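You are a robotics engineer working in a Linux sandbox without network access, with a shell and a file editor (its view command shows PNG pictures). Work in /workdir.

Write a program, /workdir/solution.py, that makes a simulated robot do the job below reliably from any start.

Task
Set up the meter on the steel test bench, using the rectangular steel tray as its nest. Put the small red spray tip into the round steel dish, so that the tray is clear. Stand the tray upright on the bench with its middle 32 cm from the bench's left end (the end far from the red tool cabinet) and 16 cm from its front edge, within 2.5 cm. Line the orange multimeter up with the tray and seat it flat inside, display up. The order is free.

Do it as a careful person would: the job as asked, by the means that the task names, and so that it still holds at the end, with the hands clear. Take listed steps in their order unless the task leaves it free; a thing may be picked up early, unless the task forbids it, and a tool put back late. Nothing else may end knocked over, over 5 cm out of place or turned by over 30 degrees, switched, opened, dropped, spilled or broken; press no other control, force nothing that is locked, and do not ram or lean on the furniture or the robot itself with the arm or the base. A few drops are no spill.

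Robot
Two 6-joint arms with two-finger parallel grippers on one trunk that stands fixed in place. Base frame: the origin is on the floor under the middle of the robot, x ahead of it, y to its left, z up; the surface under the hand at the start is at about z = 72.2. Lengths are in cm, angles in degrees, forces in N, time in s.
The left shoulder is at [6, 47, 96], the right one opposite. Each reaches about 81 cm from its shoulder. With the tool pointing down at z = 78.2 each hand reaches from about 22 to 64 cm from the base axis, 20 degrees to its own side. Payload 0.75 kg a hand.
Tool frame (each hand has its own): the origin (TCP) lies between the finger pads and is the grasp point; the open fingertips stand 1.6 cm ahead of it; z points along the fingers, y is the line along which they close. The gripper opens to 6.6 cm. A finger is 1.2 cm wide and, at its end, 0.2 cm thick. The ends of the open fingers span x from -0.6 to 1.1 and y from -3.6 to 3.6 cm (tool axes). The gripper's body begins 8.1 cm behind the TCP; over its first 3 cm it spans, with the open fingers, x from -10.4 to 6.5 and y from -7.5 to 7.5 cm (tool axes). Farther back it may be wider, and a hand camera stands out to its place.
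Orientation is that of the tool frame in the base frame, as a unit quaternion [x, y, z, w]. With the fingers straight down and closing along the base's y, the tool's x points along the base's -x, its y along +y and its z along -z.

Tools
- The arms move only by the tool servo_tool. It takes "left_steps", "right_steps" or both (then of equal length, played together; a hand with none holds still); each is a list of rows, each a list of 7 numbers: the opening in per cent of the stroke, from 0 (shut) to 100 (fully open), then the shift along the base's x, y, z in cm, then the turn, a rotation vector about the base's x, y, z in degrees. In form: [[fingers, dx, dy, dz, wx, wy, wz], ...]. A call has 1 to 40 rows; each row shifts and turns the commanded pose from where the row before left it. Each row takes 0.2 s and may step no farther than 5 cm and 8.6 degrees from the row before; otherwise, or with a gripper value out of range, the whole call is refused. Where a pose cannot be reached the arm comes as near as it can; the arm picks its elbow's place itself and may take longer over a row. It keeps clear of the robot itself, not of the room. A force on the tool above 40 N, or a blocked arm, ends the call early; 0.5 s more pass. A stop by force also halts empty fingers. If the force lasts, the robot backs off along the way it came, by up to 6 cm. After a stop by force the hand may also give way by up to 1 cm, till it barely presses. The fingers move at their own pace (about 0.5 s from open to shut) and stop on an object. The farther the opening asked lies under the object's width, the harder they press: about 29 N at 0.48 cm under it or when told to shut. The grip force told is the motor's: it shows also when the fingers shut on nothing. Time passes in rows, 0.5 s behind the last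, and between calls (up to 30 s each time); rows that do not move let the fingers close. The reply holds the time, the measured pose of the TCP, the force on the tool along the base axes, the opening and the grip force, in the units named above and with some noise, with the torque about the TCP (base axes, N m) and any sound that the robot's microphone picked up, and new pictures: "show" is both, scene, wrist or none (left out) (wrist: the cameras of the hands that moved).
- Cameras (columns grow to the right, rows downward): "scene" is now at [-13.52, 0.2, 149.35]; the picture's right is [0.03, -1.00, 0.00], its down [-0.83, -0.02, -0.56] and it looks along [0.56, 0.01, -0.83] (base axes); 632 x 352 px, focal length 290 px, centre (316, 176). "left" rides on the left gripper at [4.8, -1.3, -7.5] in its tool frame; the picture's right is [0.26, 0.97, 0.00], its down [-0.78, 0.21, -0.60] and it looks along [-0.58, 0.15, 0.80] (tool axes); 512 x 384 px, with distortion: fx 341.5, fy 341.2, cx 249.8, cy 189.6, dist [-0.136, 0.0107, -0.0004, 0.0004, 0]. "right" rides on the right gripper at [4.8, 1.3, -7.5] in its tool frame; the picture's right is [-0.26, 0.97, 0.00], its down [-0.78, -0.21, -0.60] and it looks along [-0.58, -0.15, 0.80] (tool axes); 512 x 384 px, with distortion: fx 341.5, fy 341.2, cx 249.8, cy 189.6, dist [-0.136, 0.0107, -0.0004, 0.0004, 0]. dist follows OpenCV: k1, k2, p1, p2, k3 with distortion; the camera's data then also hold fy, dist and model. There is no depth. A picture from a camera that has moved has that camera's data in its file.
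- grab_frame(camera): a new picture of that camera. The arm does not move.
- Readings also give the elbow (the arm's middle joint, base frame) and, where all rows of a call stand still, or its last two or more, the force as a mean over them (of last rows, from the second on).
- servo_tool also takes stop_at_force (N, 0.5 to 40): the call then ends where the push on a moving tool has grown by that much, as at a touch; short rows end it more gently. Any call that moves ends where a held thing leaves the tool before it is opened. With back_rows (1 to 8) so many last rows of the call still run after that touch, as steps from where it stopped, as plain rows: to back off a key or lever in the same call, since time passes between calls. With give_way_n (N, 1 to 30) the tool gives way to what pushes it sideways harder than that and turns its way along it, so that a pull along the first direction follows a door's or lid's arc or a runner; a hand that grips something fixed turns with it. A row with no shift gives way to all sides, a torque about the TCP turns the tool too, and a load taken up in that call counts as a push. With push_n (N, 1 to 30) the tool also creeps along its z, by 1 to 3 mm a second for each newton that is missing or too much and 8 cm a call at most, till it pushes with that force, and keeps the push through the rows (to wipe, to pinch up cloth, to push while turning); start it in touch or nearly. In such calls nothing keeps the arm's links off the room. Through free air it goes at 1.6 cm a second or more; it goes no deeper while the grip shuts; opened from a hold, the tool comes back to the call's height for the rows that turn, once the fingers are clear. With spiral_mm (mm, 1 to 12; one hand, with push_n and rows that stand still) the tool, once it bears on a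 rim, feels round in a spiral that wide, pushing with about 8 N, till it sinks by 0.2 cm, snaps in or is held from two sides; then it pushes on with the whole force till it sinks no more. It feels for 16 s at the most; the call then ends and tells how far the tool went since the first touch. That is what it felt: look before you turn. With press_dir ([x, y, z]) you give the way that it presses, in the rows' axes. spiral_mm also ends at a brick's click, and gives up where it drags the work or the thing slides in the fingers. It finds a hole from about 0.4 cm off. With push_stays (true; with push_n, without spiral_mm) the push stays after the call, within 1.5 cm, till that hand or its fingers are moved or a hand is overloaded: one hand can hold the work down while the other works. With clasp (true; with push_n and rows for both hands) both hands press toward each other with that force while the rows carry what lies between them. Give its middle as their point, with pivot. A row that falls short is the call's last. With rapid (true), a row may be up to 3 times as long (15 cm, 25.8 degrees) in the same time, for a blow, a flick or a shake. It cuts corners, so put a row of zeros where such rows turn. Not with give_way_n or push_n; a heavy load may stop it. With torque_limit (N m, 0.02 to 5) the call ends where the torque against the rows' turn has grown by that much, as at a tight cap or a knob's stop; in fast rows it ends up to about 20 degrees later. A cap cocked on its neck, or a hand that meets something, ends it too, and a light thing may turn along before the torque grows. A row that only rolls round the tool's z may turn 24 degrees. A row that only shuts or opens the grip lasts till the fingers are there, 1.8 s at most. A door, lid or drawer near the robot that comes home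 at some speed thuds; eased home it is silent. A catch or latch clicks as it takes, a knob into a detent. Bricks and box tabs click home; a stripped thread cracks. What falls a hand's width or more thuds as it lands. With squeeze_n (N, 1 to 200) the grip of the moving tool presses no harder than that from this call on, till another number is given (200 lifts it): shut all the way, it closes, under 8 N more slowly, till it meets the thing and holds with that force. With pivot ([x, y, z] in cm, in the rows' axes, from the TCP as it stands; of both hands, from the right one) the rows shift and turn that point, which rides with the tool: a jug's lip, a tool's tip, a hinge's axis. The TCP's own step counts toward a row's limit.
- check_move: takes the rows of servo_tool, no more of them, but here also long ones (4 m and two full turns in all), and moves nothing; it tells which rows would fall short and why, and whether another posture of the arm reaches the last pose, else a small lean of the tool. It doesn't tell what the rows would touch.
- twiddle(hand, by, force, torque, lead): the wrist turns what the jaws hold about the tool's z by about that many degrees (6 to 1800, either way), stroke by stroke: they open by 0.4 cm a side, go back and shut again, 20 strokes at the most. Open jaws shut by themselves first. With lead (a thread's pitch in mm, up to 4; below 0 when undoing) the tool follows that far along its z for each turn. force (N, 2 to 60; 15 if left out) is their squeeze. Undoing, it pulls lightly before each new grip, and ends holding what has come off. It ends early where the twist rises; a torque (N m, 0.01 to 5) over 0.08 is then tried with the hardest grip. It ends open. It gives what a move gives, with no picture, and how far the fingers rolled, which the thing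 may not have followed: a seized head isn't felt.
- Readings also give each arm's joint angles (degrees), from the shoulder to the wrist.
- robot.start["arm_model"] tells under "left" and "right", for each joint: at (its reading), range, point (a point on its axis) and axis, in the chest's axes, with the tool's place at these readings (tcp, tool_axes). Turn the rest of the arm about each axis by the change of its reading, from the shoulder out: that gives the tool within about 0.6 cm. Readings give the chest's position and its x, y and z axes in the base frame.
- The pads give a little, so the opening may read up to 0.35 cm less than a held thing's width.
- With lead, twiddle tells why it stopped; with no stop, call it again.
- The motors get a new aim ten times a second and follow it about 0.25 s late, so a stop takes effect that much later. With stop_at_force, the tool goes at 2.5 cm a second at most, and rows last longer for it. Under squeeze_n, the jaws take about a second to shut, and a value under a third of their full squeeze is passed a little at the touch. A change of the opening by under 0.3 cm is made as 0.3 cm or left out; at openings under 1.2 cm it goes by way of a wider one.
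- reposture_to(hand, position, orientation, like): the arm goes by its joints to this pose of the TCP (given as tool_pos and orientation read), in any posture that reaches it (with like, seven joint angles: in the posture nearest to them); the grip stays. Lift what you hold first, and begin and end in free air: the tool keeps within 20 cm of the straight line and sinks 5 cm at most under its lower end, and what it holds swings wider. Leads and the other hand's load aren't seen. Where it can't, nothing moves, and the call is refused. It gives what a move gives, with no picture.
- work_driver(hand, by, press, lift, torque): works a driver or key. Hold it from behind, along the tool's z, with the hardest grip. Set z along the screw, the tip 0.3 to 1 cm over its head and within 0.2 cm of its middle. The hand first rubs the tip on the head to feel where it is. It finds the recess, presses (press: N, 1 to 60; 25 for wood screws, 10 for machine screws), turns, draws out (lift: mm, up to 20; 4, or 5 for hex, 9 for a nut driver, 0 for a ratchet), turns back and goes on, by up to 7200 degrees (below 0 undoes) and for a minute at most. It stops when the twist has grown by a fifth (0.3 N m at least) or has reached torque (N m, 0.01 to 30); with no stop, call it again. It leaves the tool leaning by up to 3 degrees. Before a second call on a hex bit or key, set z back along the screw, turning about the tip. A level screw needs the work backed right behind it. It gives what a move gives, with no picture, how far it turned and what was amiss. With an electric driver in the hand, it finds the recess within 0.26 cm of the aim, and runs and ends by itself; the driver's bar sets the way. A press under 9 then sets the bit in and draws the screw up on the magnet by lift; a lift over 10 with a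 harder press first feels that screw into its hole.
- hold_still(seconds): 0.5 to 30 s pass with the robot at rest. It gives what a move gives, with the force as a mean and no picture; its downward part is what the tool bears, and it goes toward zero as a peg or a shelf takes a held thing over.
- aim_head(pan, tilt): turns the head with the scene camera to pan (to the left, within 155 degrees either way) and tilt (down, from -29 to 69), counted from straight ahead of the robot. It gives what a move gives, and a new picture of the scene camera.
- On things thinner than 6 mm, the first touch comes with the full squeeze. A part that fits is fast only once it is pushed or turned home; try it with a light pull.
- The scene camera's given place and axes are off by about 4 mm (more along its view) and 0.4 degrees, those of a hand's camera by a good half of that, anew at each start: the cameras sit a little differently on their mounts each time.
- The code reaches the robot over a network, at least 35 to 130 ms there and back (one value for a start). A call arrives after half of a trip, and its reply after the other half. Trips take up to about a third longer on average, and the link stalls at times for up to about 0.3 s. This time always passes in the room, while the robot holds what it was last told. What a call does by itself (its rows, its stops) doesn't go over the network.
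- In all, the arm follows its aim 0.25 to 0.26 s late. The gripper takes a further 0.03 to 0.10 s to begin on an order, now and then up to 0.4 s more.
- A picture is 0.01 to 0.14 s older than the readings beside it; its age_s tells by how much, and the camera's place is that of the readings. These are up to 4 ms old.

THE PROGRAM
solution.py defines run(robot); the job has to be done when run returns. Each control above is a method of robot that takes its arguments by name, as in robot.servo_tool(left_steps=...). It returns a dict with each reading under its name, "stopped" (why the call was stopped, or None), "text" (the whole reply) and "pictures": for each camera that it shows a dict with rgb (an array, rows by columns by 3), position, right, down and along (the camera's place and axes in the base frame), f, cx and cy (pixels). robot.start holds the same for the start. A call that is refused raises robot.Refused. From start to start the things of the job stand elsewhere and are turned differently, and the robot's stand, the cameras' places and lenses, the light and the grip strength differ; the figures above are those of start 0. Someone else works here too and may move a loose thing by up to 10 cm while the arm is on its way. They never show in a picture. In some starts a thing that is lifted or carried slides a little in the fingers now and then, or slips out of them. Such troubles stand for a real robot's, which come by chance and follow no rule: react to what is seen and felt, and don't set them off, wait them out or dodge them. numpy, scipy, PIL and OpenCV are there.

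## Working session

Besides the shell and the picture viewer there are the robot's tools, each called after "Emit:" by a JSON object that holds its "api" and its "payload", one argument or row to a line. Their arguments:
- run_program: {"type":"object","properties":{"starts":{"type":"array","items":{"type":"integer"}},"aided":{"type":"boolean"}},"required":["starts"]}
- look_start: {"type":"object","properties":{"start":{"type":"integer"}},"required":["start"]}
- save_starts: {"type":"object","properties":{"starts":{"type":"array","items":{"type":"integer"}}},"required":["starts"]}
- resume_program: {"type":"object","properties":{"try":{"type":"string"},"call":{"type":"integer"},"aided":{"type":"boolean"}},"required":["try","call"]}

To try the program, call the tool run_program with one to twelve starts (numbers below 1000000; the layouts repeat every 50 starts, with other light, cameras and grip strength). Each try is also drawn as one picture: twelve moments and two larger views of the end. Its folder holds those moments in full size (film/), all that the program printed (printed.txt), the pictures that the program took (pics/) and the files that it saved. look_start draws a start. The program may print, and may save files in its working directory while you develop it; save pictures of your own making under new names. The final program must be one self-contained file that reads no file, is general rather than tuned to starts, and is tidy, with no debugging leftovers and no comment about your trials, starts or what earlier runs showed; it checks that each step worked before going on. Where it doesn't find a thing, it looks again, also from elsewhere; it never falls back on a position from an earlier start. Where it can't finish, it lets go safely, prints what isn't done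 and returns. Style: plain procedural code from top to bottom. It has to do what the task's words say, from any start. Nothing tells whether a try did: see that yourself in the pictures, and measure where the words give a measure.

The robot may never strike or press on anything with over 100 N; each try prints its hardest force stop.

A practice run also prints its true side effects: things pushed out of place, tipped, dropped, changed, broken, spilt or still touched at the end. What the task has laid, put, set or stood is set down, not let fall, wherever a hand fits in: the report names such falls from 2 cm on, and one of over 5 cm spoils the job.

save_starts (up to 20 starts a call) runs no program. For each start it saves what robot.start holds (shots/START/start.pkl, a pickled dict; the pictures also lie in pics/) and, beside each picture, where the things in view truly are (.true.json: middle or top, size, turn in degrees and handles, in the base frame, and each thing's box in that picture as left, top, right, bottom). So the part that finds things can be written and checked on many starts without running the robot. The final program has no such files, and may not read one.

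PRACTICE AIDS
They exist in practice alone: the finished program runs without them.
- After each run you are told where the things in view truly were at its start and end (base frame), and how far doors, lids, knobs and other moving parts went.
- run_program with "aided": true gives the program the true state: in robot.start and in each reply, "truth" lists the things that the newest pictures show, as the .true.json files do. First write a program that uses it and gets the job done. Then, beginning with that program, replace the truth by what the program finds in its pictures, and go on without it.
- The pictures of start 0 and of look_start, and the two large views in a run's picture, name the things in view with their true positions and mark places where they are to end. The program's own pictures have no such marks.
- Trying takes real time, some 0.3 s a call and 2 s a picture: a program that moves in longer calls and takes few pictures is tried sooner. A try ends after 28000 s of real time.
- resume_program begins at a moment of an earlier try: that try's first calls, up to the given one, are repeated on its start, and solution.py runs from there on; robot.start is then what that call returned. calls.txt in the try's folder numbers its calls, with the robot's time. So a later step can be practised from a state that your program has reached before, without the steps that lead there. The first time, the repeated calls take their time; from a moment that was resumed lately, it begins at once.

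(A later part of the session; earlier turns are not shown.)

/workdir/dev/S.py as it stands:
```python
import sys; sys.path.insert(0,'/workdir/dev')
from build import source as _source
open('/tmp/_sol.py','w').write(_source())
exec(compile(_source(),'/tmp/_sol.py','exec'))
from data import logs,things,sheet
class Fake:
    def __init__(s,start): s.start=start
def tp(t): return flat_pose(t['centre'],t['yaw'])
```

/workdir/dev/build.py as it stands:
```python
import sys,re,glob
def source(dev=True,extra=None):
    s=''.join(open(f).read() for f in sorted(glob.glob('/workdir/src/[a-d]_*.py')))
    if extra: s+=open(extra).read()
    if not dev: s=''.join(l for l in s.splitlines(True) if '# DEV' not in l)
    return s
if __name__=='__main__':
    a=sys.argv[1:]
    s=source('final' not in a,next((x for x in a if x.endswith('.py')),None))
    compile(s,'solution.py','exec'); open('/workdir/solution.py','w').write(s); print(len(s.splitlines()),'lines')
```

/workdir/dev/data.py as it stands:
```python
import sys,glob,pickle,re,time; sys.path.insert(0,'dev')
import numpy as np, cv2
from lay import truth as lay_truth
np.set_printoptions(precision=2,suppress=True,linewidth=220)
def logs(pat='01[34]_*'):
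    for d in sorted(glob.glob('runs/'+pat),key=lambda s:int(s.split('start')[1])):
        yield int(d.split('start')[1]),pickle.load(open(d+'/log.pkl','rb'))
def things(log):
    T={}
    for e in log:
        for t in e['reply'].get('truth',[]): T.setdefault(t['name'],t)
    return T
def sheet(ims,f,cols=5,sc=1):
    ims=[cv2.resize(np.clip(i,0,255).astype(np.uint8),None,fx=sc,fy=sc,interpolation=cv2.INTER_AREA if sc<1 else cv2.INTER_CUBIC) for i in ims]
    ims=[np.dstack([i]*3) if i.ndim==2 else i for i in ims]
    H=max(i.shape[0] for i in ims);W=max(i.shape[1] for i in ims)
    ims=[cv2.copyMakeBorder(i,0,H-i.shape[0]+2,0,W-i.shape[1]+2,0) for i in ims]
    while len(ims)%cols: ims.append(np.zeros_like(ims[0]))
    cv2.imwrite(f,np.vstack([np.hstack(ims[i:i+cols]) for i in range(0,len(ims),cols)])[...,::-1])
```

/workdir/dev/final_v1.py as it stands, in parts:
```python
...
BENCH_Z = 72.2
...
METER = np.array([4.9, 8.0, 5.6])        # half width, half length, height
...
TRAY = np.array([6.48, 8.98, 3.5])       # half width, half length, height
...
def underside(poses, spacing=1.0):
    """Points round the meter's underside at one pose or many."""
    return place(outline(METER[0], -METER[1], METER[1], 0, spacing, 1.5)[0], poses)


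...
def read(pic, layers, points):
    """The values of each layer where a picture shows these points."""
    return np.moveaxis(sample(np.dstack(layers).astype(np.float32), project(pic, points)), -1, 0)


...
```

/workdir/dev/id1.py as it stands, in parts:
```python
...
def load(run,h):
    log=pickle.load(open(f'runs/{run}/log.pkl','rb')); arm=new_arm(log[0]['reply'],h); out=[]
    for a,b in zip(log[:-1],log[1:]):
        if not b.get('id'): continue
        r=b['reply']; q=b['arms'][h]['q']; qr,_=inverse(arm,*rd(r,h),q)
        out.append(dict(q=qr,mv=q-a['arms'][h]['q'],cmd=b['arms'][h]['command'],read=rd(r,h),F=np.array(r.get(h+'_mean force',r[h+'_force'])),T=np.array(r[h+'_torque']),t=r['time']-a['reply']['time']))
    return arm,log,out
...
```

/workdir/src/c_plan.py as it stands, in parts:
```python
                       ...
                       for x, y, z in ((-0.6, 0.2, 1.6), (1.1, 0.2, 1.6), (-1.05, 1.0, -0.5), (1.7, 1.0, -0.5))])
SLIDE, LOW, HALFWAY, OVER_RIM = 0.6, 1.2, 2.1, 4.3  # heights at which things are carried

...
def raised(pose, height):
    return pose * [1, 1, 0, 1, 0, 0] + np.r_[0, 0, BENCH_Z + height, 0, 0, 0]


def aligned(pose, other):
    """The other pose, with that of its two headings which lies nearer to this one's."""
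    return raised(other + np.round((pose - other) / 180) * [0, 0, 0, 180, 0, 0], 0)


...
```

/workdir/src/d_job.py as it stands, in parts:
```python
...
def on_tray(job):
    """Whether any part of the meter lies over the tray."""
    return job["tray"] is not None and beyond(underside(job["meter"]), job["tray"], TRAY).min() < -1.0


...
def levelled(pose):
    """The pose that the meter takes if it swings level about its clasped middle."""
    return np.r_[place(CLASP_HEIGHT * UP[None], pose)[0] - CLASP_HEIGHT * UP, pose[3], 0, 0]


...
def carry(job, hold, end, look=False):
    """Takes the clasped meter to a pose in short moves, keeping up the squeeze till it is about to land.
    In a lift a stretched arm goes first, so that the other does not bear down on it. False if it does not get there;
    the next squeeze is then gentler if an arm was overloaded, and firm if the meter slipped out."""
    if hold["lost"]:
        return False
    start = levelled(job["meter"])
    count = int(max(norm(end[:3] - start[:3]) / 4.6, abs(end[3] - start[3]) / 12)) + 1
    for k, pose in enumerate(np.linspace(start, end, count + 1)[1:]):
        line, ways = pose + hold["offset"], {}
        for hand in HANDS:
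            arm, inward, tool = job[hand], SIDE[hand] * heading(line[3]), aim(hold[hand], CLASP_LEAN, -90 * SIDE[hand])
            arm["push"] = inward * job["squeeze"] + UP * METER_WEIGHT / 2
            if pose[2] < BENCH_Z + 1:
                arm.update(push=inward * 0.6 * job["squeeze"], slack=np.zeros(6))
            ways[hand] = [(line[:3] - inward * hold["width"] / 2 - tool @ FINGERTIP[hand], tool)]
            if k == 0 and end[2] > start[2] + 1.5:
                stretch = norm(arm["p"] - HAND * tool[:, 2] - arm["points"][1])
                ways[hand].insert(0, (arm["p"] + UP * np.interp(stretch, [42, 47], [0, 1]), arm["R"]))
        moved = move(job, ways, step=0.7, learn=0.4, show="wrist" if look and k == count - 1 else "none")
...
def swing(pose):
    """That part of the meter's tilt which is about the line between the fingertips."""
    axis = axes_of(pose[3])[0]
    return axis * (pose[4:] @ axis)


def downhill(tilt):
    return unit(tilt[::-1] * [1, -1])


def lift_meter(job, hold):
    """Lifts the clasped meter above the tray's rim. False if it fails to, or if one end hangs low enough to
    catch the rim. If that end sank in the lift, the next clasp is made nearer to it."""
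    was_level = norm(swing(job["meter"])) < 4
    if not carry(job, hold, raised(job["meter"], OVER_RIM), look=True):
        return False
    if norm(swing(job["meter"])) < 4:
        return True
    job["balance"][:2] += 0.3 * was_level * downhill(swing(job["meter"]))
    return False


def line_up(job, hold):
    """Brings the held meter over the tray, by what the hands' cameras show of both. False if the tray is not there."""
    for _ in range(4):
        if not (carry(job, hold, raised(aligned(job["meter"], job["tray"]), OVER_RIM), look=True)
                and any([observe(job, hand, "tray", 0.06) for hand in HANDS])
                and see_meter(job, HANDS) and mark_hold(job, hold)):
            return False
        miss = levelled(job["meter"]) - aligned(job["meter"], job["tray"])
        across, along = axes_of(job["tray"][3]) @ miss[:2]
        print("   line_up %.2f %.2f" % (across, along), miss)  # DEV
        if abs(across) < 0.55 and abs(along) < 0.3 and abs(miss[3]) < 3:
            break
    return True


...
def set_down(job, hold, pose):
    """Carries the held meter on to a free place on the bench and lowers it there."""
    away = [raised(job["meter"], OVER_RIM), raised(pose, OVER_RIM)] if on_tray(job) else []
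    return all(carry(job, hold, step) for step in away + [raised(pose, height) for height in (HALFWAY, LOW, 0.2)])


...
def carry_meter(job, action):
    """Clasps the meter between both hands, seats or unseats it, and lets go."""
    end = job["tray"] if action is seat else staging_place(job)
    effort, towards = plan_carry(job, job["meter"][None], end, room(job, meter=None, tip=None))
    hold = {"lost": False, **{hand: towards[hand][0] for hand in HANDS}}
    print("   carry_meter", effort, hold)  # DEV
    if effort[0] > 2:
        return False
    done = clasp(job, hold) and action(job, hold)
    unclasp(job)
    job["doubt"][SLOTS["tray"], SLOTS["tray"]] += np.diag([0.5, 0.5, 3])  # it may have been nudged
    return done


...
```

```bash
cd /workdir && cp dev/final_v1.py solution.py; d=$(ls -d runs/*_start89744 | tail -1); echo $d; grep -nE "^==|see_meter|hold|carry|line_up|lower_in|observe.*tray" $d/dev.txt | cut -c1-230 | tail -80
```

```text
runs/070_start89744
6:== t 4.6 [] goal [42.0, 4.8, 72.2, 90.0, 0.0, 0.0] meter [37.8, -12.3, 72.2, -5.0, 0.0, 0.0] tray [41.5, 21.6, 72.2, 89.8, 0.0, 0.0] dish [63.5, 17.6, 72.2, -6.6, 0.0, 0.0] tip [42.0, 21.8] tip(42.0 21.7 74.0 -90 0) tray(42.0 21
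16:== done True
21:== t 34.4 [] goal [42.0, 4.8, 72.2, 90.0, 0.0, 0.0] meter [32.7, -10.1, 72.2, -32.8, 0.0, 0.0] tray [41.5, 21.6, 72.2, 89.8, 0.0, 0.0] dish [63.3, 17.1, 72.2, -3.0, -0.0, 0.0] tip [42.0, 21.7] tip(42.0 21.7 74.0 -90 0) tray(42.
31:== done True
36:== t 62.9 [] goal [42.0, 4.8, 72.2, 90.0, 0.0, 0.0] meter [36.8, -17.7, 72.2, -82.0, 0.0, -0.0] tray [41.5, 21.6, 72.2, 89.8, 0.0, 0.0] dish [63.5, 17.6, 72.2, -6.6, -0.0, 0.0] tip [42.0, 21.7] tip(42.0 21.7 74.0 -90 0) tray(42
46:== done True
51:== t 89.2 [] goal [42.0, 4.8, 72.2, 90.0, 0.0, 0.0] meter [36.0, -10.2, 72.2, -81.6, 0.0, -0.0] tray [41.5, 21.6, 72.2, 89.8, 0.0, 0.0] dish [63.5, 17.6, 72.2, -6.9, -0.0, -0.0] tip [42.0, 21.7] tip(42.0 21.7 74.0 -90 0) tray(4
61:== done True
66:== t 119.6 [] goal [42.0, 4.8, 72.2, 90.0, 0.0, 0.0] meter [33.8, -10.5, 72.2, -87.0, 0.0, -0.0] tray [41.5, 21.6, 72.2, 89.8, 0.0, 0.0] dish [63.5, 17.6, 72.2, -7.5, -0.0, -0.0] tip [42.0, 21.7] tip(42.0 21.7 74.0 -90 0) tray(
76:== done True
81:== t 148.7 [] goal [42.0, 4.8, 72.2, 90.0, 0.0, 0.0] meter [32.9, -10.6, 72.2, -87.4, 0.0, 0.0] tray [41.5, 21.6, 72.2, 89.8, 0.0, 0.0] dish [63.4, 17.5, 72.2, -7.6, -0.0, -0.0] tip [42.0, 21.8] tip(42.0 21.7 74.0 -90 0) tray(4
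85:   observe left tray [ 0.11 -0.25 -0.1  -1.93  0.56  0.46] view 0.91 found 0.99 chi 0.6 [0.1  0.23 0.22 0.25 0.78 0.44]
87:   observe left tray [ 0.11 -0.19  0.01 -0.07  0.43  0.  ] view 0.28 found 1.00 chi 0.3 [1.27 0.16 1.15 0.46 1.74 3.95]
93:== done True
98:== t 175.3 [] goal [42.0, 4.8, 72.2, 90.0, 0.0, 0.0] meter [32.9, -10.6, 72.2, -87.4, 0.0, 0.0] tray [42.4, 4.5, 72.2, 93.0, 0.0, 0.0] dish [63.3, 17.0, 72.2, -1.8, -0.0, 0.0] tip [42.3, 4.8] tip(42.4 4.8 74.0 -89 0) tray(42.5 
102:   observe left tray [-0.34  0.14 -0.24 -3.42 -0.05 -0.47] view 0.76 found 0.99 chi 4.1 [0.13 0.19 0.28 0.3  0.76 0.58]
125:== done True
130:== t 208.3 [] goal [42.0, 4.8, 72.2, 90.0, 0.0, 0.0] meter [32.9, -10.6, 72.2, -87.4, 0.0, 0.0] tray [42.3, 4.6, 72.2, 90.8, 0.0, 0.0] dish [63.4, 17.6, 72.2, 17.3, 0.0, -0.0] tip [62.9, 18.4] tip(61.9 18.1 75.0 -67 0) tray(42
132:   carry_meter [0.48] {'lost': False, 'left': np.float64(-89.20016610815284), 'right': np.float64(85.79983389184716)}
145:   hold [ 0.42  0.19  3.14 -0.3   0.    0.  ] width 9.76 [ 32.89 -10.69  72.2  -87.6    0.     0.  ] tip(61.9 18.1 75.0 -67 0) tray(42.5 4.7 73.9 -89 0) meter(33.0 -10.7 75.0 -89 0)
147:   carry [ 0.07 -0.14 -0.05 -2.01  0.    0.  ] width 9.77 tip(61.9 18.1 75.0 -67 0) tray(42.5 4.7 73.9 -89 0) meter(33.1 -10.7 78.9 -91 8)
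148:   see_meter [ 32.71  -9.88  76.49 -90.87   7.45   2.03] 0.7307692307692307 0.8947368421052632 [0.14 0.15 0.14 0.51 0.48 0.55]
149:   see_meter [ 33.   -10.33  76.18 -90.36   8.03   1.34] 0.7230769230769231 0.925531914893617 [0.13 0.12 0.11 0.35 0.59 0.67]
150:   hold [ 0.37 -0.03  3.36  0.62  0.    0.  ] width 9.77 [ 32.94 -10.21  76.26 -90.52   7.47   1.44] tip(61.9 18.1 75.0 -67 0) tray(42.5 4.7 73.9 -89 0) meter(33.1 -10.7 78.9 -91 8)
152:   carry [ 0.16  0.2  -0.1  -2.53  0.    0.  ] width 9.71 tip(61.9 18.1 75.0 -67 0) tray(42.5 4.7 73.9 -89 0) meter(35.6 -6.8 78.9 -93 2)
154:   carry [-0.03  0.21 -0.07 -3.33  0.    0.  ] width 9.71 tip(61.9 18.1 75.0 -67 0) tray(42.5 4.7 73.9 -89 0) meter(37.7 -3.0 79.0 -93 4)
156:   carry [ 0.07  0.37  0.13 -3.33  0.    0.  ] width 9.71 tip(61.9 18.1 75.0 -67 0) tray(42.5 4.7 73.9 -89 0) meter(40.2 1.0 79.2 -92 3)
158:   carry [ 0.09  0.46  0.11 -2.28  0.    0.  ] width 9.68 tip(61.9 18.1 75.0 -67 0) tray(42.5 4.7 73.9 -89 0) meter(42.6 4.9 79.3 -90 3)
159:   see_meter [ 42.37   5.    76.56 -89.86   1.06   2.36] 0.7307692307692307 0.9894736842105263 [0.13 0.13 0.12 0.44 0.47 0.55]
160:   see_meter [ 42.21   4.96  76.45 -90.01   0.92   2.94] 0.7230769230769231 0.8829787234042553 [0.13 0.12 0.12 0.41 0.54 0.65]
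161:   hold [ 0.34  0.18  3.48 -0.63  0.    0.  ] width 9.68 [ 42.3    5.    76.5  -90.     1.03   2.62] tip(61.9 18.1 75.0 -67 0) tray(42.5 4.7 73.9 -89 0) meter(42.6 4.9 79.3 -90 3)
162:   observe left tray [ 0.14  0.07  0.05 -0.11  0.03 -0.17] view 0.11 found 0.94 chi 0.5 [1.16 0.5  1.08 1.2  3.55 3.6 ]
163:   observe right tray [-0.11  0.   -0.04  0.36  0.03  0.08] view 0.05 found 1.00 chi 0.2 [1.26 0.52 1.15 1.95 3.61 3.77]
164:   see_meter [ 42.31   4.98  76.54 -89.88   1.03   2.45] 0.7307692307692307 0.9789473684210527 [0.13 0.13 0.11 0.43 0.47 0.54]
165:   see_meter [ 42.2    4.95  76.45 -90.     0.91   2.94] 0.7230769230769231 0.8829787234042553 [0.13 0.12 0.12 0.41 0.54 0.65]
166:   hold [ 0.33  0.19  3.49 -0.23  0.    0.  ] width 9.67 [ 42.26   4.97  76.49 -89.98   0.99   2.68] tip(61.9 18.1 75.0 -67 0) tray(42.5 4.7 73.9 -89 0) meter(42.6 4.9 79.3 -90 3)
167:   line_up 0.20 -0.00 [-0.    0.2   4.29 -0.96  0.    0.  ]
169:   carry [ 0.09  0.23  0.16 -0.67  0.    0.  ] width 9.72 tip(61.9 18.1 75.0 -67 0) tray(42.5 4.7 73.9 -89 0) meter(42.7 4.9 77.3 -90 4)
170:   see_meter [ 42.4    5.05  74.47 -89.57   1.81   3.14] 0.7230769230769231 1.0 [0.13 0.13 0.12 0.45 0.45 0.55]
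171:   see_meter [ 42.22   5.05  74.44 -89.72   1.73   3.51] 0.7230769230769231 0.9042553191489362 [0.13 0.13 0.13 0.45 0.55 0.72]
172:   hold [ 0.33  0.17  3.5  -0.23  0.    0.  ] width 9.72 [ 42.31   5.07  74.45 -89.7    1.83   3.32] tip(61.9 18.1 75.0 -67 0) tray(42.5 4.7 73.9 -89 0) meter(42.7 4.9 77.3 -90 4)
173:   lower_in tilt [-0.64  1.83] [2.34 2.41] [False False]
175:   carry [ 0.06 -0.06  0.05 -0.05  0.    0.  ] width 9.76 tip(61.9 18.1 75.0 -67 0) tray(42.5 4.7 73.9 -89 0) meter(42.6 4.7 76.3 -90 6)
177:   carry [-0.03  0.19 -0.15 -0.14  0.    0.  ] width 9.76 tip(61.9 18.1 75.0 -67 0) tray(42.5 4.7 73.9 -89 0) meter(42.6 4.9 75.5 -89 1)
180:== done True
186:   observe left tray [-0.17 -0.01  0.    0.25  0.04 -0.39] view 0.61 found 1.00 chi 0.2 [0.26 0.67 0.74 0.43 2.53 0.93]
187:   see_meter [ 42.59   4.84  72.23 -88.91  -0.06  -0.59] 1.0 0.9076923076923077 [0.17 0.17 0.2  0.45 1.42 1.15]
189:== t 265.9 [] goal [42.0, 4.8, 72.2, 90.0, 0.0, 0.0] meter [42.6, 4.8, 72.7, -88.9, -0.1, -0.6] tray [42.3, 4.7, 72.2, 91.1, 0.0, 0.0] dish [63.4, 17.6, 72.2, 17.0, -0.0, 0.0] tip [62.9, 18.4] tip(61.9 18.1 75.0 -67 0) tray(42
```

View /workdir/viz/lift_89744.png

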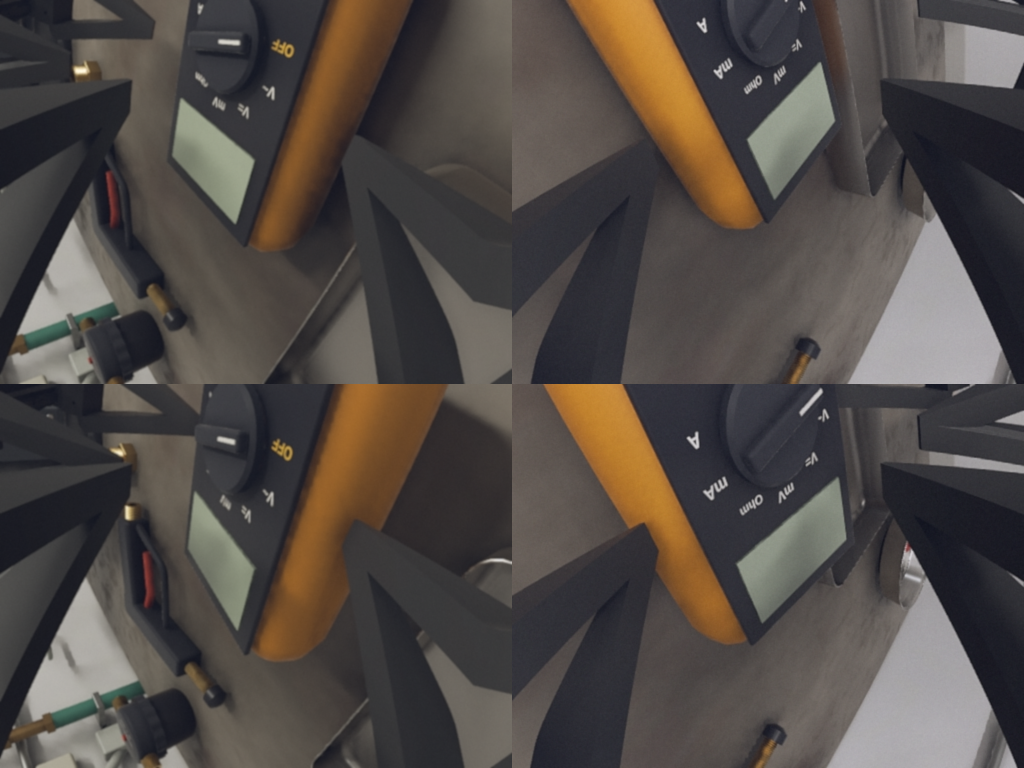

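```bash
cd /workdir && cat > dev/rim.py <<'EOF'
import sys,glob,pickle,os
sys.path.insert(0,'/workdir/dev')
from S import *
def rows(d):
    L=pickle.load(open(d+'/log.pkl','rb')); out=[]
    for i,e in enumerate(L):
        T={t['name']:t for t in e['reply'].get('truth',[])}
        m,t=T.get('orange multimeter'),T.get('steel drip tray')
        if m and m['centre'][2]>78.2:
            out.append((i,m,t,e))
    return out
for pat in sys.argv[1:]:
  for d in sorted(glob.glob('/workdir/runs/'+pat)):
    if not os.path.exists(d+'/log.pkl'): continue
    try: R=rows(d)
    except Exception as ex: print(d,ex); continue
    if not R: continue
    s=''
    for i,m,t,e in R:
        s+=' | %.1f/%.1f t%d'%(m['centre'][2]-75,m['foot_top_z'][0]-75.7,m['tilt'])
        if t: s+=' (%.1f,%.1f)'%tuple(t['centre'][:2]) if (i==R[0][0] or i==R[-1][0]) else ''
    print(os.path.basename(d),s)
EOF
python3 dev/rim.py '05[0-8]_*' '070_*' | cut -c1-260
```

```text
050_start252  | 4.2/-0.1 t9 (31.7,10.0) | 3.8/-0.3 t5 | 3.7/-0.4 t5 | 3.8/-0.5 t8 | 3.9/-0.2 t5 | 3.8/-0.2 t5 (31.7,10.0)
050_start253  | 4.4/0.0 t10 (37.9,10.4) | 4.3/0.6 t2 | 4.4/0.8 t1 | 4.4/0.8 t1 | 4.3/0.7 t1 | 4.3/0.7 t1 (37.9,10.4)
050_start254  | 4.2/0.5 t2 (37.0,5.0) | 4.3/0.7 t1 | 4.2/0.5 t2 | 4.3/0.6 t3 | 4.4/0.8 t1 (37.0,5.0)
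050_start256  | 4.4/0.0 t11 (31.5,4.4) | 4.2/0.4 t2 | 4.3/0.4 t3 | 4.1/0.2 t3 | 4.0/0.0 t4 | 4.3/0.1 t4 (31.5,4.4)
050_start259  | 4.1/0.0 t7 (41.9,4.8) | 4.3/0.3 t5 | 4.1/0.4 t2 | 4.1/0.4 t2 | 4.2/0.2 t3 | 4.3/0.3 t4 (41.9,4.8)
050_start280  | 4.2/-0.2 t10 (37.4,5.5) | 4.1/0.5 t1 | 4.1/0.4 t3 | 4.1/0.4 t1 | 4.3/0.5 t3 | 4.3/0.4 t4 | 4.4/0.3 t6 (37.4,5.5)
050_start283  | 4.3/0.7 t1 (36.9,10.0) | 4.4/0.9 t0 | 4.3/0.7 t2 | 4.3/0.7 t1 | 4.3/0.7 t1 | 4.2/0.5 t1 (36.9,10.0)
050_start284  | 3.9/-0.5 t9 (37.9,5.2) | 3.8/-0.1 t5 | 4.0/0.0 t6 | 4.0/0.1 t4 | 4.1/-0.1 t8 (37.9,5.2)
050_start285  | 3.9/-0.4 t8 (32.3,4.7) | 4.1/0.2 t4 | 4.2/-0.1 t6 | 4.3/0.2 t4 | 4.3/0.2 t5 | 4.4/0.0 t7 (32.3,4.7)
050_start287  | 4.5/0.4 t6 (37.5,5.1) | 4.3/0.7 t1 | 4.4/0.7 t2 | 4.3/0.6 t1 | 4.2/0.2 t4 (37.5,5.1)
050_start288  | 4.4/0.7 t2 (37.4,10.2) | 4.5/0.6 t3 | 4.5/0.7 t2 | 4.3/0.4 t3 | 4.3/0.4 t3 | 4.2/0.2 t3 (37.4,10.2)
050_start289  | 3.9/-0.7 t9 (35.6,4.8) | 4.0/-0.2 t5 | 4.1/0.1 t4 | 4.1/-0.1 t4 | 4.1/-0.3 t6 (35.7,4.9)
051_start300  | 4.2/0.4 t3 (31.8,9.9) | 4.3/0.5 t3 | 4.3/0.6 t2 | 4.4/0.7 t2 | 4.4/0.7 t2 | 4.4/0.7 t2 (31.8,9.9)
051_start301  | 4.5/0.4 t5 (47.8,4.5) | 4.5/0.4 t7 | 4.3/0.3 t5 | 4.4/0.5 t4 | 4.5/0.7 t2 | 4.4/0.6 t2 (47.8,4.5)
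051_start305  | 4.4/0.7 t2 (37.6,4.9) | 4.3/0.6 t2 | 4.4/0.7 t3 | 4.3/0.5 t3 | 4.3/0.4 t4 (37.6,4.9)
051_start307  | 4.3/0.6 t2 (37.3,15.2) | 4.4/0.9 t0 | 4.3/0.6 t3 | 4.3/0.5 t3 | 4.3/0.7 t2 | 4.2/0.6 t1 (37.3,15.2)
051_start308  | 4.2/0.2 t6 (37.6,5.2) | 4.2/0.5 t2 | 4.3/0.6 t2 | 4.2/0.6 t0 | 4.3/0.6 t1 (37.6,5.2)
051_start310  | 4.3/0.4 t4 (33.4,10.4) | 4.3/0.4 t4 | 4.3/0.5 t2 | 4.4/0.6 t2 | 4.3/0.6 t1 | 4.3/0.5 t2 | 4.3/0.5 t2 (33.4,10.4)
051_start311  | 4.3/0.3 t6 (37.4,5.3) | 4.3/0.4 t3 | 4.3/0.4 t3 | 4.3/0.5 t2 | 4.3/0.4 t2 (37.4,5.3)
051_start312  | 4.2/0.3 t4 (36.9,5.1) | 4.4/0.8 t0 | 4.3/0.7 t0 | 4.3/0.8 t0 | 4.3/0.7 t1 (36.9,5.1)
051_start313  | 4.3/0.0 t11 (36.4,10.4) | 4.4/0.5 t4 | 4.3/0.7 t1 | 4.3/0.6 t2 | 4.3/0.4 t4 | 4.2/0.4 t4 (36.4,10.4)
051_start314  | 4.2/0.6 t1 (37.2,9.6) | 4.5/0.8 t1 | 4.3/0.6 t2 | 4.3/0.5 t2 | 4.3/0.6 t1 | 4.4/0.5 t4 (37.2,9.6)
051_start315  | 4.5/0.8 t1 (35.3,8.9) | 4.5/0.6 t3 | 4.6/0.6 t3 | 4.4/0.4 t4 | 4.4/0.5 t3 | 4.4/0.4 t3 (35.3,8.9)
051_start317  | 4.3/0.0 t7 (31.7,4.9) | 4.3/0.3 t3 | 4.2/0.2 t3 | 4.3/0.4 t3 | 4.4/0.5 t3 (31.7,4.9)
052_start201  | 4.0/-0.2 t8 (46.4,4.8) | 4.1/0.0 t3 | 4.0/0.1 t3 | 4.1/0.0 t4 | 4.4/0.1 t5 (46.4,4.8)
052_start289  | 3.8/-0.2 t5 (36.7,4.9) | 3.9/0.2 t3 | 3.9/0.1 t4 | 4.1/0.5 t2 | 4.3/0.4 t5 (36.7,4.9)
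052_start310  | 4.3/0.5 t4 (31.8,9.6) | 4.2/0.2 t5 | 4.4/0.4 t3 | 4.3/0.4 t2 | 4.3/0.4 t3 (31.8,9.9)
052_start315  | 4.4/0.6 t2 (36.6,9.6) | 4.5/0.6 t3 | 4.4/0.4 t3 | 4.4/0.2 t5 | 4.4/0.2 t4 | 4.3/0.0 t6 (36.6,9.6)
052_start318  | 4.1/-0.4 t12 (41.5,4.6) | 4.3/0.0 t7 | 4.1/-0.1 t6 | 4.0/-0.2 t7 | 4.1/0.0 t6 | 4.3/0.0 t7 (41.5,4.6)
052_start319  | 4.4/0.9 t1 (37.2,5.3) | 4.4/0.7 t2 | 4.4/0.7 t3 | 4.3/0.6 t2 | 4.3/0.5 t2 (37.2,5.3)
052_start320  | 4.5/0.5 t4 (37.1,5.0) | 4.5/0.6 t4 | 4.4/0.6 t4 | 4.4/0.7 t2 | 4.4/0.8 t1 (37.1,5.0)
052_start321  | 4.5/0.2 t8 (37.1,4.7) | 4.5/0.6 t4 | 4.4/0.8 t1 | 4.3/0.7 t2 | 4.3/0.7 t1 (37.1,4.7)
052_start322  | 4.2/0.6 t1 (36.9,14.9) | 4.4/0.6 t3 | 4.2/0.4 t4 | 4.2/0.6 t1 | 4.3/0.7 t1 | 4.4/0.8 t1 (36.9,14.9)
052_start323  | 4.5/0.7 t3 (36.5,9.6) | 4.5/1.0 t0 | 4.5/1.0 t1 | 4.5/0.9 t1 | 4.3/0.7 t2 | 4.3/0.7 t1 (36.5,9.6)
052_start324  | 4.3/0.5 t3 (42.1,5.0) | 4.3/0.4 t3 | 4.2/0.5 t1 | 4.2/0.3 t2 | 4.2/0.2 t3 | 4.4/0.2 t4 (42.1,5.0)
052_start326  | 4.3/0.3 t5 (36.7,4.8) | 4.3/0.6 t1 | 4.4/0.6 t3 | 4.2/0.5 t1 | 4.3/0.6 t1 (36.7,4.8)
053_start252  | 4.5/0.2 t9 (31.5,10.0) | 3.7/-0.2 t3 | 3.7/-0.6 t6 | 3.7/-0.6 t7 | 3.7/-0.1 t4 | 3.7/-0.4 t6 (31.5,10.0)
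053_start259  | 4.8/0.2 t12 (42.3,5.0) | 4.4/0.5 t3 | 4.0/-0.2 t4 | 4.0/-0.1 t4 | 3.7/-0.2 t3 (42.3,5.0)
053_start284  | 4.5/0.1 t10 (36.8,4.9) | 4.1/0.4 t1 | 4.2/0.3 t3 | 4.1/-0.1 t5 | 4.0/-0.1 t5 | 4.2/-0.1 t6 (36.8,4.9)
053_start285  | 4.6/0.6 t4 (31.9,4.8) | 4.5/0.4 t6 | 4.4/0.4 t3 | 4.4/0.6 t2 | 4.2/0.1 t5 (31.9,4.8)
053_start289  | 4.7/0.1 t13 (36.3,5.0) | 4.0/0.1 t3 | 4.3/0.1 t8 | 4.3/0.5 t2 | 4.3/0.6 t2 | 4.3/0.5 t2 | 4.2/0.5 t2 (36.5,4.9)
053_start318  | 4.9/0.1 t15 (41.7,4.7) | 4.4/-0.4 t13 | 3.9/-0.1 t3 | 3.6/-0.1 t2 | 3.4/-0.7 t5 (41.7,4.7)
053_start81  | 4.8/0.4 t11 (41.9,4.5) | 4.1/0.1 t4 | 3.8/-0.1 t2 | 3.9/-0.1 t3 | 3.6/-0.5 t6 | 4.3/0.0 t7 (41.9,4.5)
057_start201  | 4.2/0.1 t6 (46.6,4.7) | 4.2/0.7 t1 | 4.2/0.5 t1 | 4.3/0.5 t2 | 4.1/0.2 t3 | 4.3/0.1 t5 (46.6,4.7)
057_start284  | 4.2/-0.2 t10 (36.9,4.7) | 4.1/0.4 t3 | 4.2/0.5 t2 | 4.2/0.5 t1 | 4.3/0.2 t5 (36.9,4.7)
057_start289  | 4.0/0.1 t4 (36.3,5.0) | 4.1/0.3 t3 | 4.2/0.4 t3 | 4.2/0.4 t4 | 4.3/0.7 t2 | 4.3/0.5 t3 (36.3,5.0)
057_start310  | 4.4/0.7 t1 (32.0,9.7) | 4.3/0.3 t6 | 4.4/0.6 t2 | 4.4/0.8 t1 | 4.5/0.7 t2 | 4.3/0.6 t3 (32.0,9.7)
057_start312  | 4.3/0.5 t3 (36.2,5.0) | 4.3/0.7 t2 | 4.2/0.6 t1 | 4.3/0.8 t0 | 4.3/0.8 t1 (36.2,5.0)
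057_start318  | 3.8/-0.7 t13 (41.6,4.7) | 3.9/-0.4 t9 | 4.1/-0.1 t6 | 4.2/0.1 t5 | 4.3/0.0 t7 (41.6,4.7)
057_start327  | 4.1/-0.2 t10 (37.1,10.0) | 4.1/0.3 t3 | 4.1/0.3 t4 | 4.2/0.5 t3 | 4.3/0.5 t3 | 4.3/0.5 t3 (37.1,10.0)
057_start328  | 4.0/0.3 t2 (42.6,4.1) | 4.1/0.4 t1 | 4.2/0.5 t1 | 4.2/0.5 t1 | 4.2/0.4 t2 | 4.4/0.5 t3 (42.6,4.1)
057_start329  | 3.9/-0.3 t8 (36.8,4.9) | 3.8/-0.1 t5 | 4.0/-0.1 t6 | 4.1/0.1 t6 | 4.1/0.3 t4 (36.8,4.9)
057_start330  | 4.1/-0.1 t8 (37.0,5.1) | 4.0/0.2 t4 | 4.1/0.4 t2 | 4.1/0.1 t4 | 4.2/0.3 t4 (37.0,5.1)
057_start331  | 4.2/0.2 t7 (42.6,4.9) | 4.2/0.6 t1 | 4.2/0.5 t2 | 4.2/0.4 t2 | 4.3/0.4 t3 | 4.5/0.5 t5 (42.6,4.9)
057_start332  | 4.4/0.7 t1 (41.3,9.8) | 4.5/0.7 t2 | 4.2/0.5 t2 | 4.2/0.2 t4 | 4.3/0.6 t2 | 4.3/0.5 t2 | 4.2/0.4 t2 (41.3,9.8)
058_start333  | 4.2/0.2 t4 (36.6,10.0) | 4.3/0.5 t2 | 4.3/0.4 t3 | 4.2/0.3 t3 | 4.2/0.3 t3 (36.6,10.0)
058_start334  | 4.0/-0.3 t10 (36.9,4.7) | 4.1/0.1 t5 | 4.1/0.2 t4 | 4.3/0.2 t6 | 4.3/0.3 t5 (36.9,4.7)
058_start335  | 4.1/0.1 t4 (32.2,4.7) | 4.2/0.3 t3 | 4.3/0.5 t2 | 4.3/0.4 t3 | 4.4/0.6 t2 (32.2,4.7)
058_start336  | 4.4/0.2 t7 (41.9,5.1) | 4.3/0.4 t4 | 4.2/0.4 t3 | 4.2/0.5 t1 | 4.2/0.6 t0 (41.9,5.1)
058_start337  | 4.4/0.4 t7 (36.8,4.8) | 4.4/0.8 t1 | 4.3/0.7 t1 | 4.3/0.8 t0 | 4.2/0.6 t2 (36.8,4.8)
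058_start338  | 4.6/0.7 t2 (37.0,10.0) | 4.7/0.8 t3 | 4.6/0.6 t3 | 4.5/0.5 t3 | 4.3/0.4 t3 | 4.3/0.1 t4 (37.0,10.0)
058_start339  | 4.2/0.4 t4 (36.9,5.1) | 4.3/0.6 t1 | 4.2/0.5 t2 | 4.3/0.5 t2 | 4.2/0.4 t2 | 4.3/0.5 t2 (36.9,5.1)
058_start350  | 4.3/0.4 t3 (31.9,9.5) | 4.3/0.5 t2 | 4.4/0.6 t2 | 4.4/0.8 t1 | 4.3/0.7 t1 (31.9,9.5)
058_start351  | 4.1/0.2 t3 (47.8,5.4) | 4.3/0.7 t1 | 4.3/0.2 t6 | 4.4/0.6 t2 | 4.3/0.3 t3 | 4.5/0.3 t5 (47.8,5.4)
058_start352  | 4.0/0.3 t2 (31.7,9.9) | 4.1/0.3 t2 | 4.1/0.5 t1 | 4.2/0.5 t2 | 4.3/0.5 t2 | 4.3/0.6 t1 (31.7,9.9)
058_start353  | 4.4/0.5 t3 (37.1,10.2) | 4.4/0.7 t1 | 4.3/0.6 t2 | 4.4/0.6 t2 | 4.3/0.5 t2 (37.1,10.2)
058_start354  | 4.1/0.2 t4 (37.0,5.0) | 4.1/-0.1 t8 | 4.2/0.4 t3 | 4.1/0.2 t3 | 4.1/0.3 t3 (37.0,5.0)
070_start89744  | 3.9/-0.4 t8 (42.5,4.7) | 3.9/0.0 t2 | 4.0/-0.1 t4 | 4.2/0.3 t3 | 4.3/0.3 t3 (42.5,4.7)
```

```bash
cd /workdir && grep -n "OVER_RIM" src/*.py | cut -c1-200 && cp -r src dev/src_v1 && python3 - <<'EOF'
import re
p='/workdir/src/d_job.py'; s=open(p).read()
a=s.index('def lift_meter'); b=s.index('def line_up')
s=s[:a]+'''def lift_meter(job, hold):
    """Lifts the clasped meter till its lowest corner is well above the tray's rim. False if it fails to, or if one
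    end hangs too low for that. If that end sank in the lift, the next clasp is made nearer to it."""
    was_level = norm(swing(job["meter"])) < 4
    for _ in range(2):
        if not carry(job, hold, raised(levelled(job["meter"]), hold["height"]), look=True):
            return False
        hanging = swing(job["meter"])
        if norm(hanging) >= 4:
            job["balance"][:2] += 0.3 * was_level * downhill(hanging)
            return False
        hold["height"] = OVER_RIM + METER[1] * np.radians(norm(hanging))
        if underside(job["meter"])[:, 2].min() > BENCH_Z + TRAY[2] + 0.5:
            break
    return True


'''+s[b:]
s=s.replace('raised(aligned(job["meter"], job["tray"]), OVER_RIM), look=True)','raised(aligned(job["meter"], job["tray"]), hold["height"]), look=True)')
s=s.replace('away = [raised(job["meter"], OVER_RIM), raised(pose, OVER_RIM)] if on_tray(job) else []','away = [raised(job["meter"], hold["height"]), raised(pose, hold["height"])] if on_tray(job) else []')
s=s.replace('hold = {"lost": False, **','hold = {"lost": False, "height": OVER_RIM, **')
old='''    count = int(max(norm(end[:3] - start[:3]) / 4.6, abs(end[3] - start[3]) / 12)) + 1
    for k, pose in enumerate(np.linspace(start, end, count + 1)[1:]):
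'''
new='''    count = int(max(norm(end[:3] - start[:3]) / 4.6, abs(end[3] - start[3]) / 12)) + 1
    path = np.linspace(start, end, count + 1)[1:]
    path[:, 2] = np.maximum(path[:, 2], end[2])
    for k, pose in enumerate(path):
'''
assert old in s; s=s.replace(old,new)
s=s.replace('"""Takes the clasped meter to a pose in short moves, keeping up the squeeze till it is about to land.','"""Takes the clasped meter to a pose in short moves, rising at once, with the squeeze kept up till it is to land.')
open(p,'w').write(s)
p='/workdir/src/c_plan.py'; s=open(p).read()
assert '0.6, 1.2, 2.1, 4.3' in s
open(p,'w').write(s.replace('0.6, 1.2, 2.1, 4.3','0.6, 1.2, 2.1, 4.4'))
EOF
sed -n 84,100p dev/final_v1.py; diff -r dev/src_v1 src; python3 dev/build.py
```

```text
src/c_plan.py:16:SLIDE, LOW, HALFWAY, OVER_RIM = 0.6, 1.2, 2.1, 4.3  # heights at which things are carried
src/c_plan.py:109:    path = np.vstack([np.linspace(raised(starts, OVER_RIM), raised(ends, OVER_RIM), 3), [raised(ends, 1.4)]])
src/d_job.py:389:    if not carry(job, hold, raised(job["meter"], OVER_RIM), look=True):
src/d_job.py:400:        if not (carry(job, hold, raised(aligned(job["meter"], job["tray"]), OVER_RIM), look=True)
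src/d_job.py:430:    away = [raised(job["meter"], OVER_RIM), raised(pose, OVER_RIM)] if on_tray(job) else []
def outline(half_x, y0, y1, z, spacing, radius=0.01):
    """Points along a rectangle with rounded corners, and their outward normals."""
    corners = np.array([[-half_x, y0, z], [half_x, y0, z], [half_x, y1, z], [-half_x, y1, z]])
    points = np.vstack([np.linspace(a, b, max(2, int(norm(b - a) / spacing)) + 2)[1:-1]
                        for a, b in zip(corners, np.roll(corners, -1, 0))])
    core = np.clip(points, corners[0] + [radius, radius, 0], corners[2] - [radius, radius, 0])
    normals = unit(points - core)
    return core + radius * normals, normals


def underside(poses, spacing=1.0):
    """Points round the meter's underside at one pose or many."""
    return place(outline(METER[0], -METER[1], METER[1], 0, spacing, 1.5)[0], poses)


def beyond(xy, pose, size):
    """How far points lie outside a thing's footprint; below zero inside it."""
diff -r dev/src_v1/c_plan.py src/c_plan.py
16c16
< SLIDE, LOW, HALFWAY, OVER_RIM = 0.6, 1.2, 2.1, 4.3  # heights at which things are carried
---
> SLIDE, LOW, HALFWAY, OVER_RIM = 0.6, 1.2, 2.1, 4.4  # heights at which things are carried
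diff -r dev/src_v1/d_job.py src/d_job.py
335c335
<     """Takes the clasped meter to a pose in short moves, keeping up the squeeze till it is about to land.
---
>     """Takes the clasped meter to a pose in short moves, rising at once, with the squeeze kept up till it is to land.
342c342,344
<     for k, pose in enumerate(np.linspace(start, end, count + 1)[1:]):
---
>     path = np.linspace(start, end, count + 1)[1:]
>     path[:, 2] = np.maximum(path[:, 2], end[2])
>     for k, pose in enumerate(path):
386,387c388,389
<     """Lifts the clasped meter above the tray's rim. False if it fails to, or if one end hangs low enough to
<     catch the rim. If that end sank in the lift, the next clasp is made nearer to it."""
---
>     """Lifts the clasped meter till its lowest corner is well above the tray's rim. False if it fails to, or if one
>     end hangs too low for that. If that end sank in the lift, the next clasp is made nearer to it."""
389,394c391,401
<     if not carry(job, hold, raised(job["meter"], OVER_RIM), look=True):
<         return False
<     if norm(swing(job["meter"])) < 4:
<         return True
<     job["balance"][:2] += 0.3 * was_level * downhill(swing(job["meter"]))
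<     return False
---
>     for _ in range(2):
>         if not carry(job, hold, raised(levelled(job["meter"]), hold["height"]), look=True):
>             return False
>         hanging = swing(job["meter"])
>         if norm(hanging) >= 4:
>             job["balance"][:2] += 0.3 * was_level * downhill(hanging)
>             return False
>         hold["height"] = OVER_RIM + METER[1] * np.radians(norm(hanging))
>         if underside(job["meter"])[:, 2].min() > BENCH_Z + TRAY[2] + 0.5:
>             break
>     return True
400c407
<         if not (carry(job, hold, raised(aligned(job["meter"], job["tray"]), OVER_RIM), look=True)
---
>         if not (carry(job, hold, raised(aligned(job["meter"], job["tray"]), hold["height"]), look=True)
430c437
<     away = [raised(job["meter"], OVER_RIM), raised(pose, OVER_RIM)] if on_tray(job) else []
---
>     away = [raised(job["meter"], hold["height"]), raised(pose, hold["height"])] if on_tray(job) else []
455c462
<     hold = {"lost": False, **{hand: towards[hand][0] for hand in HANDS}}
---
>     hold = {"lost": False, "height": OVER_RIM, **{hand: towards[hand][0] for hand in HANDS}}
1549 lines
```

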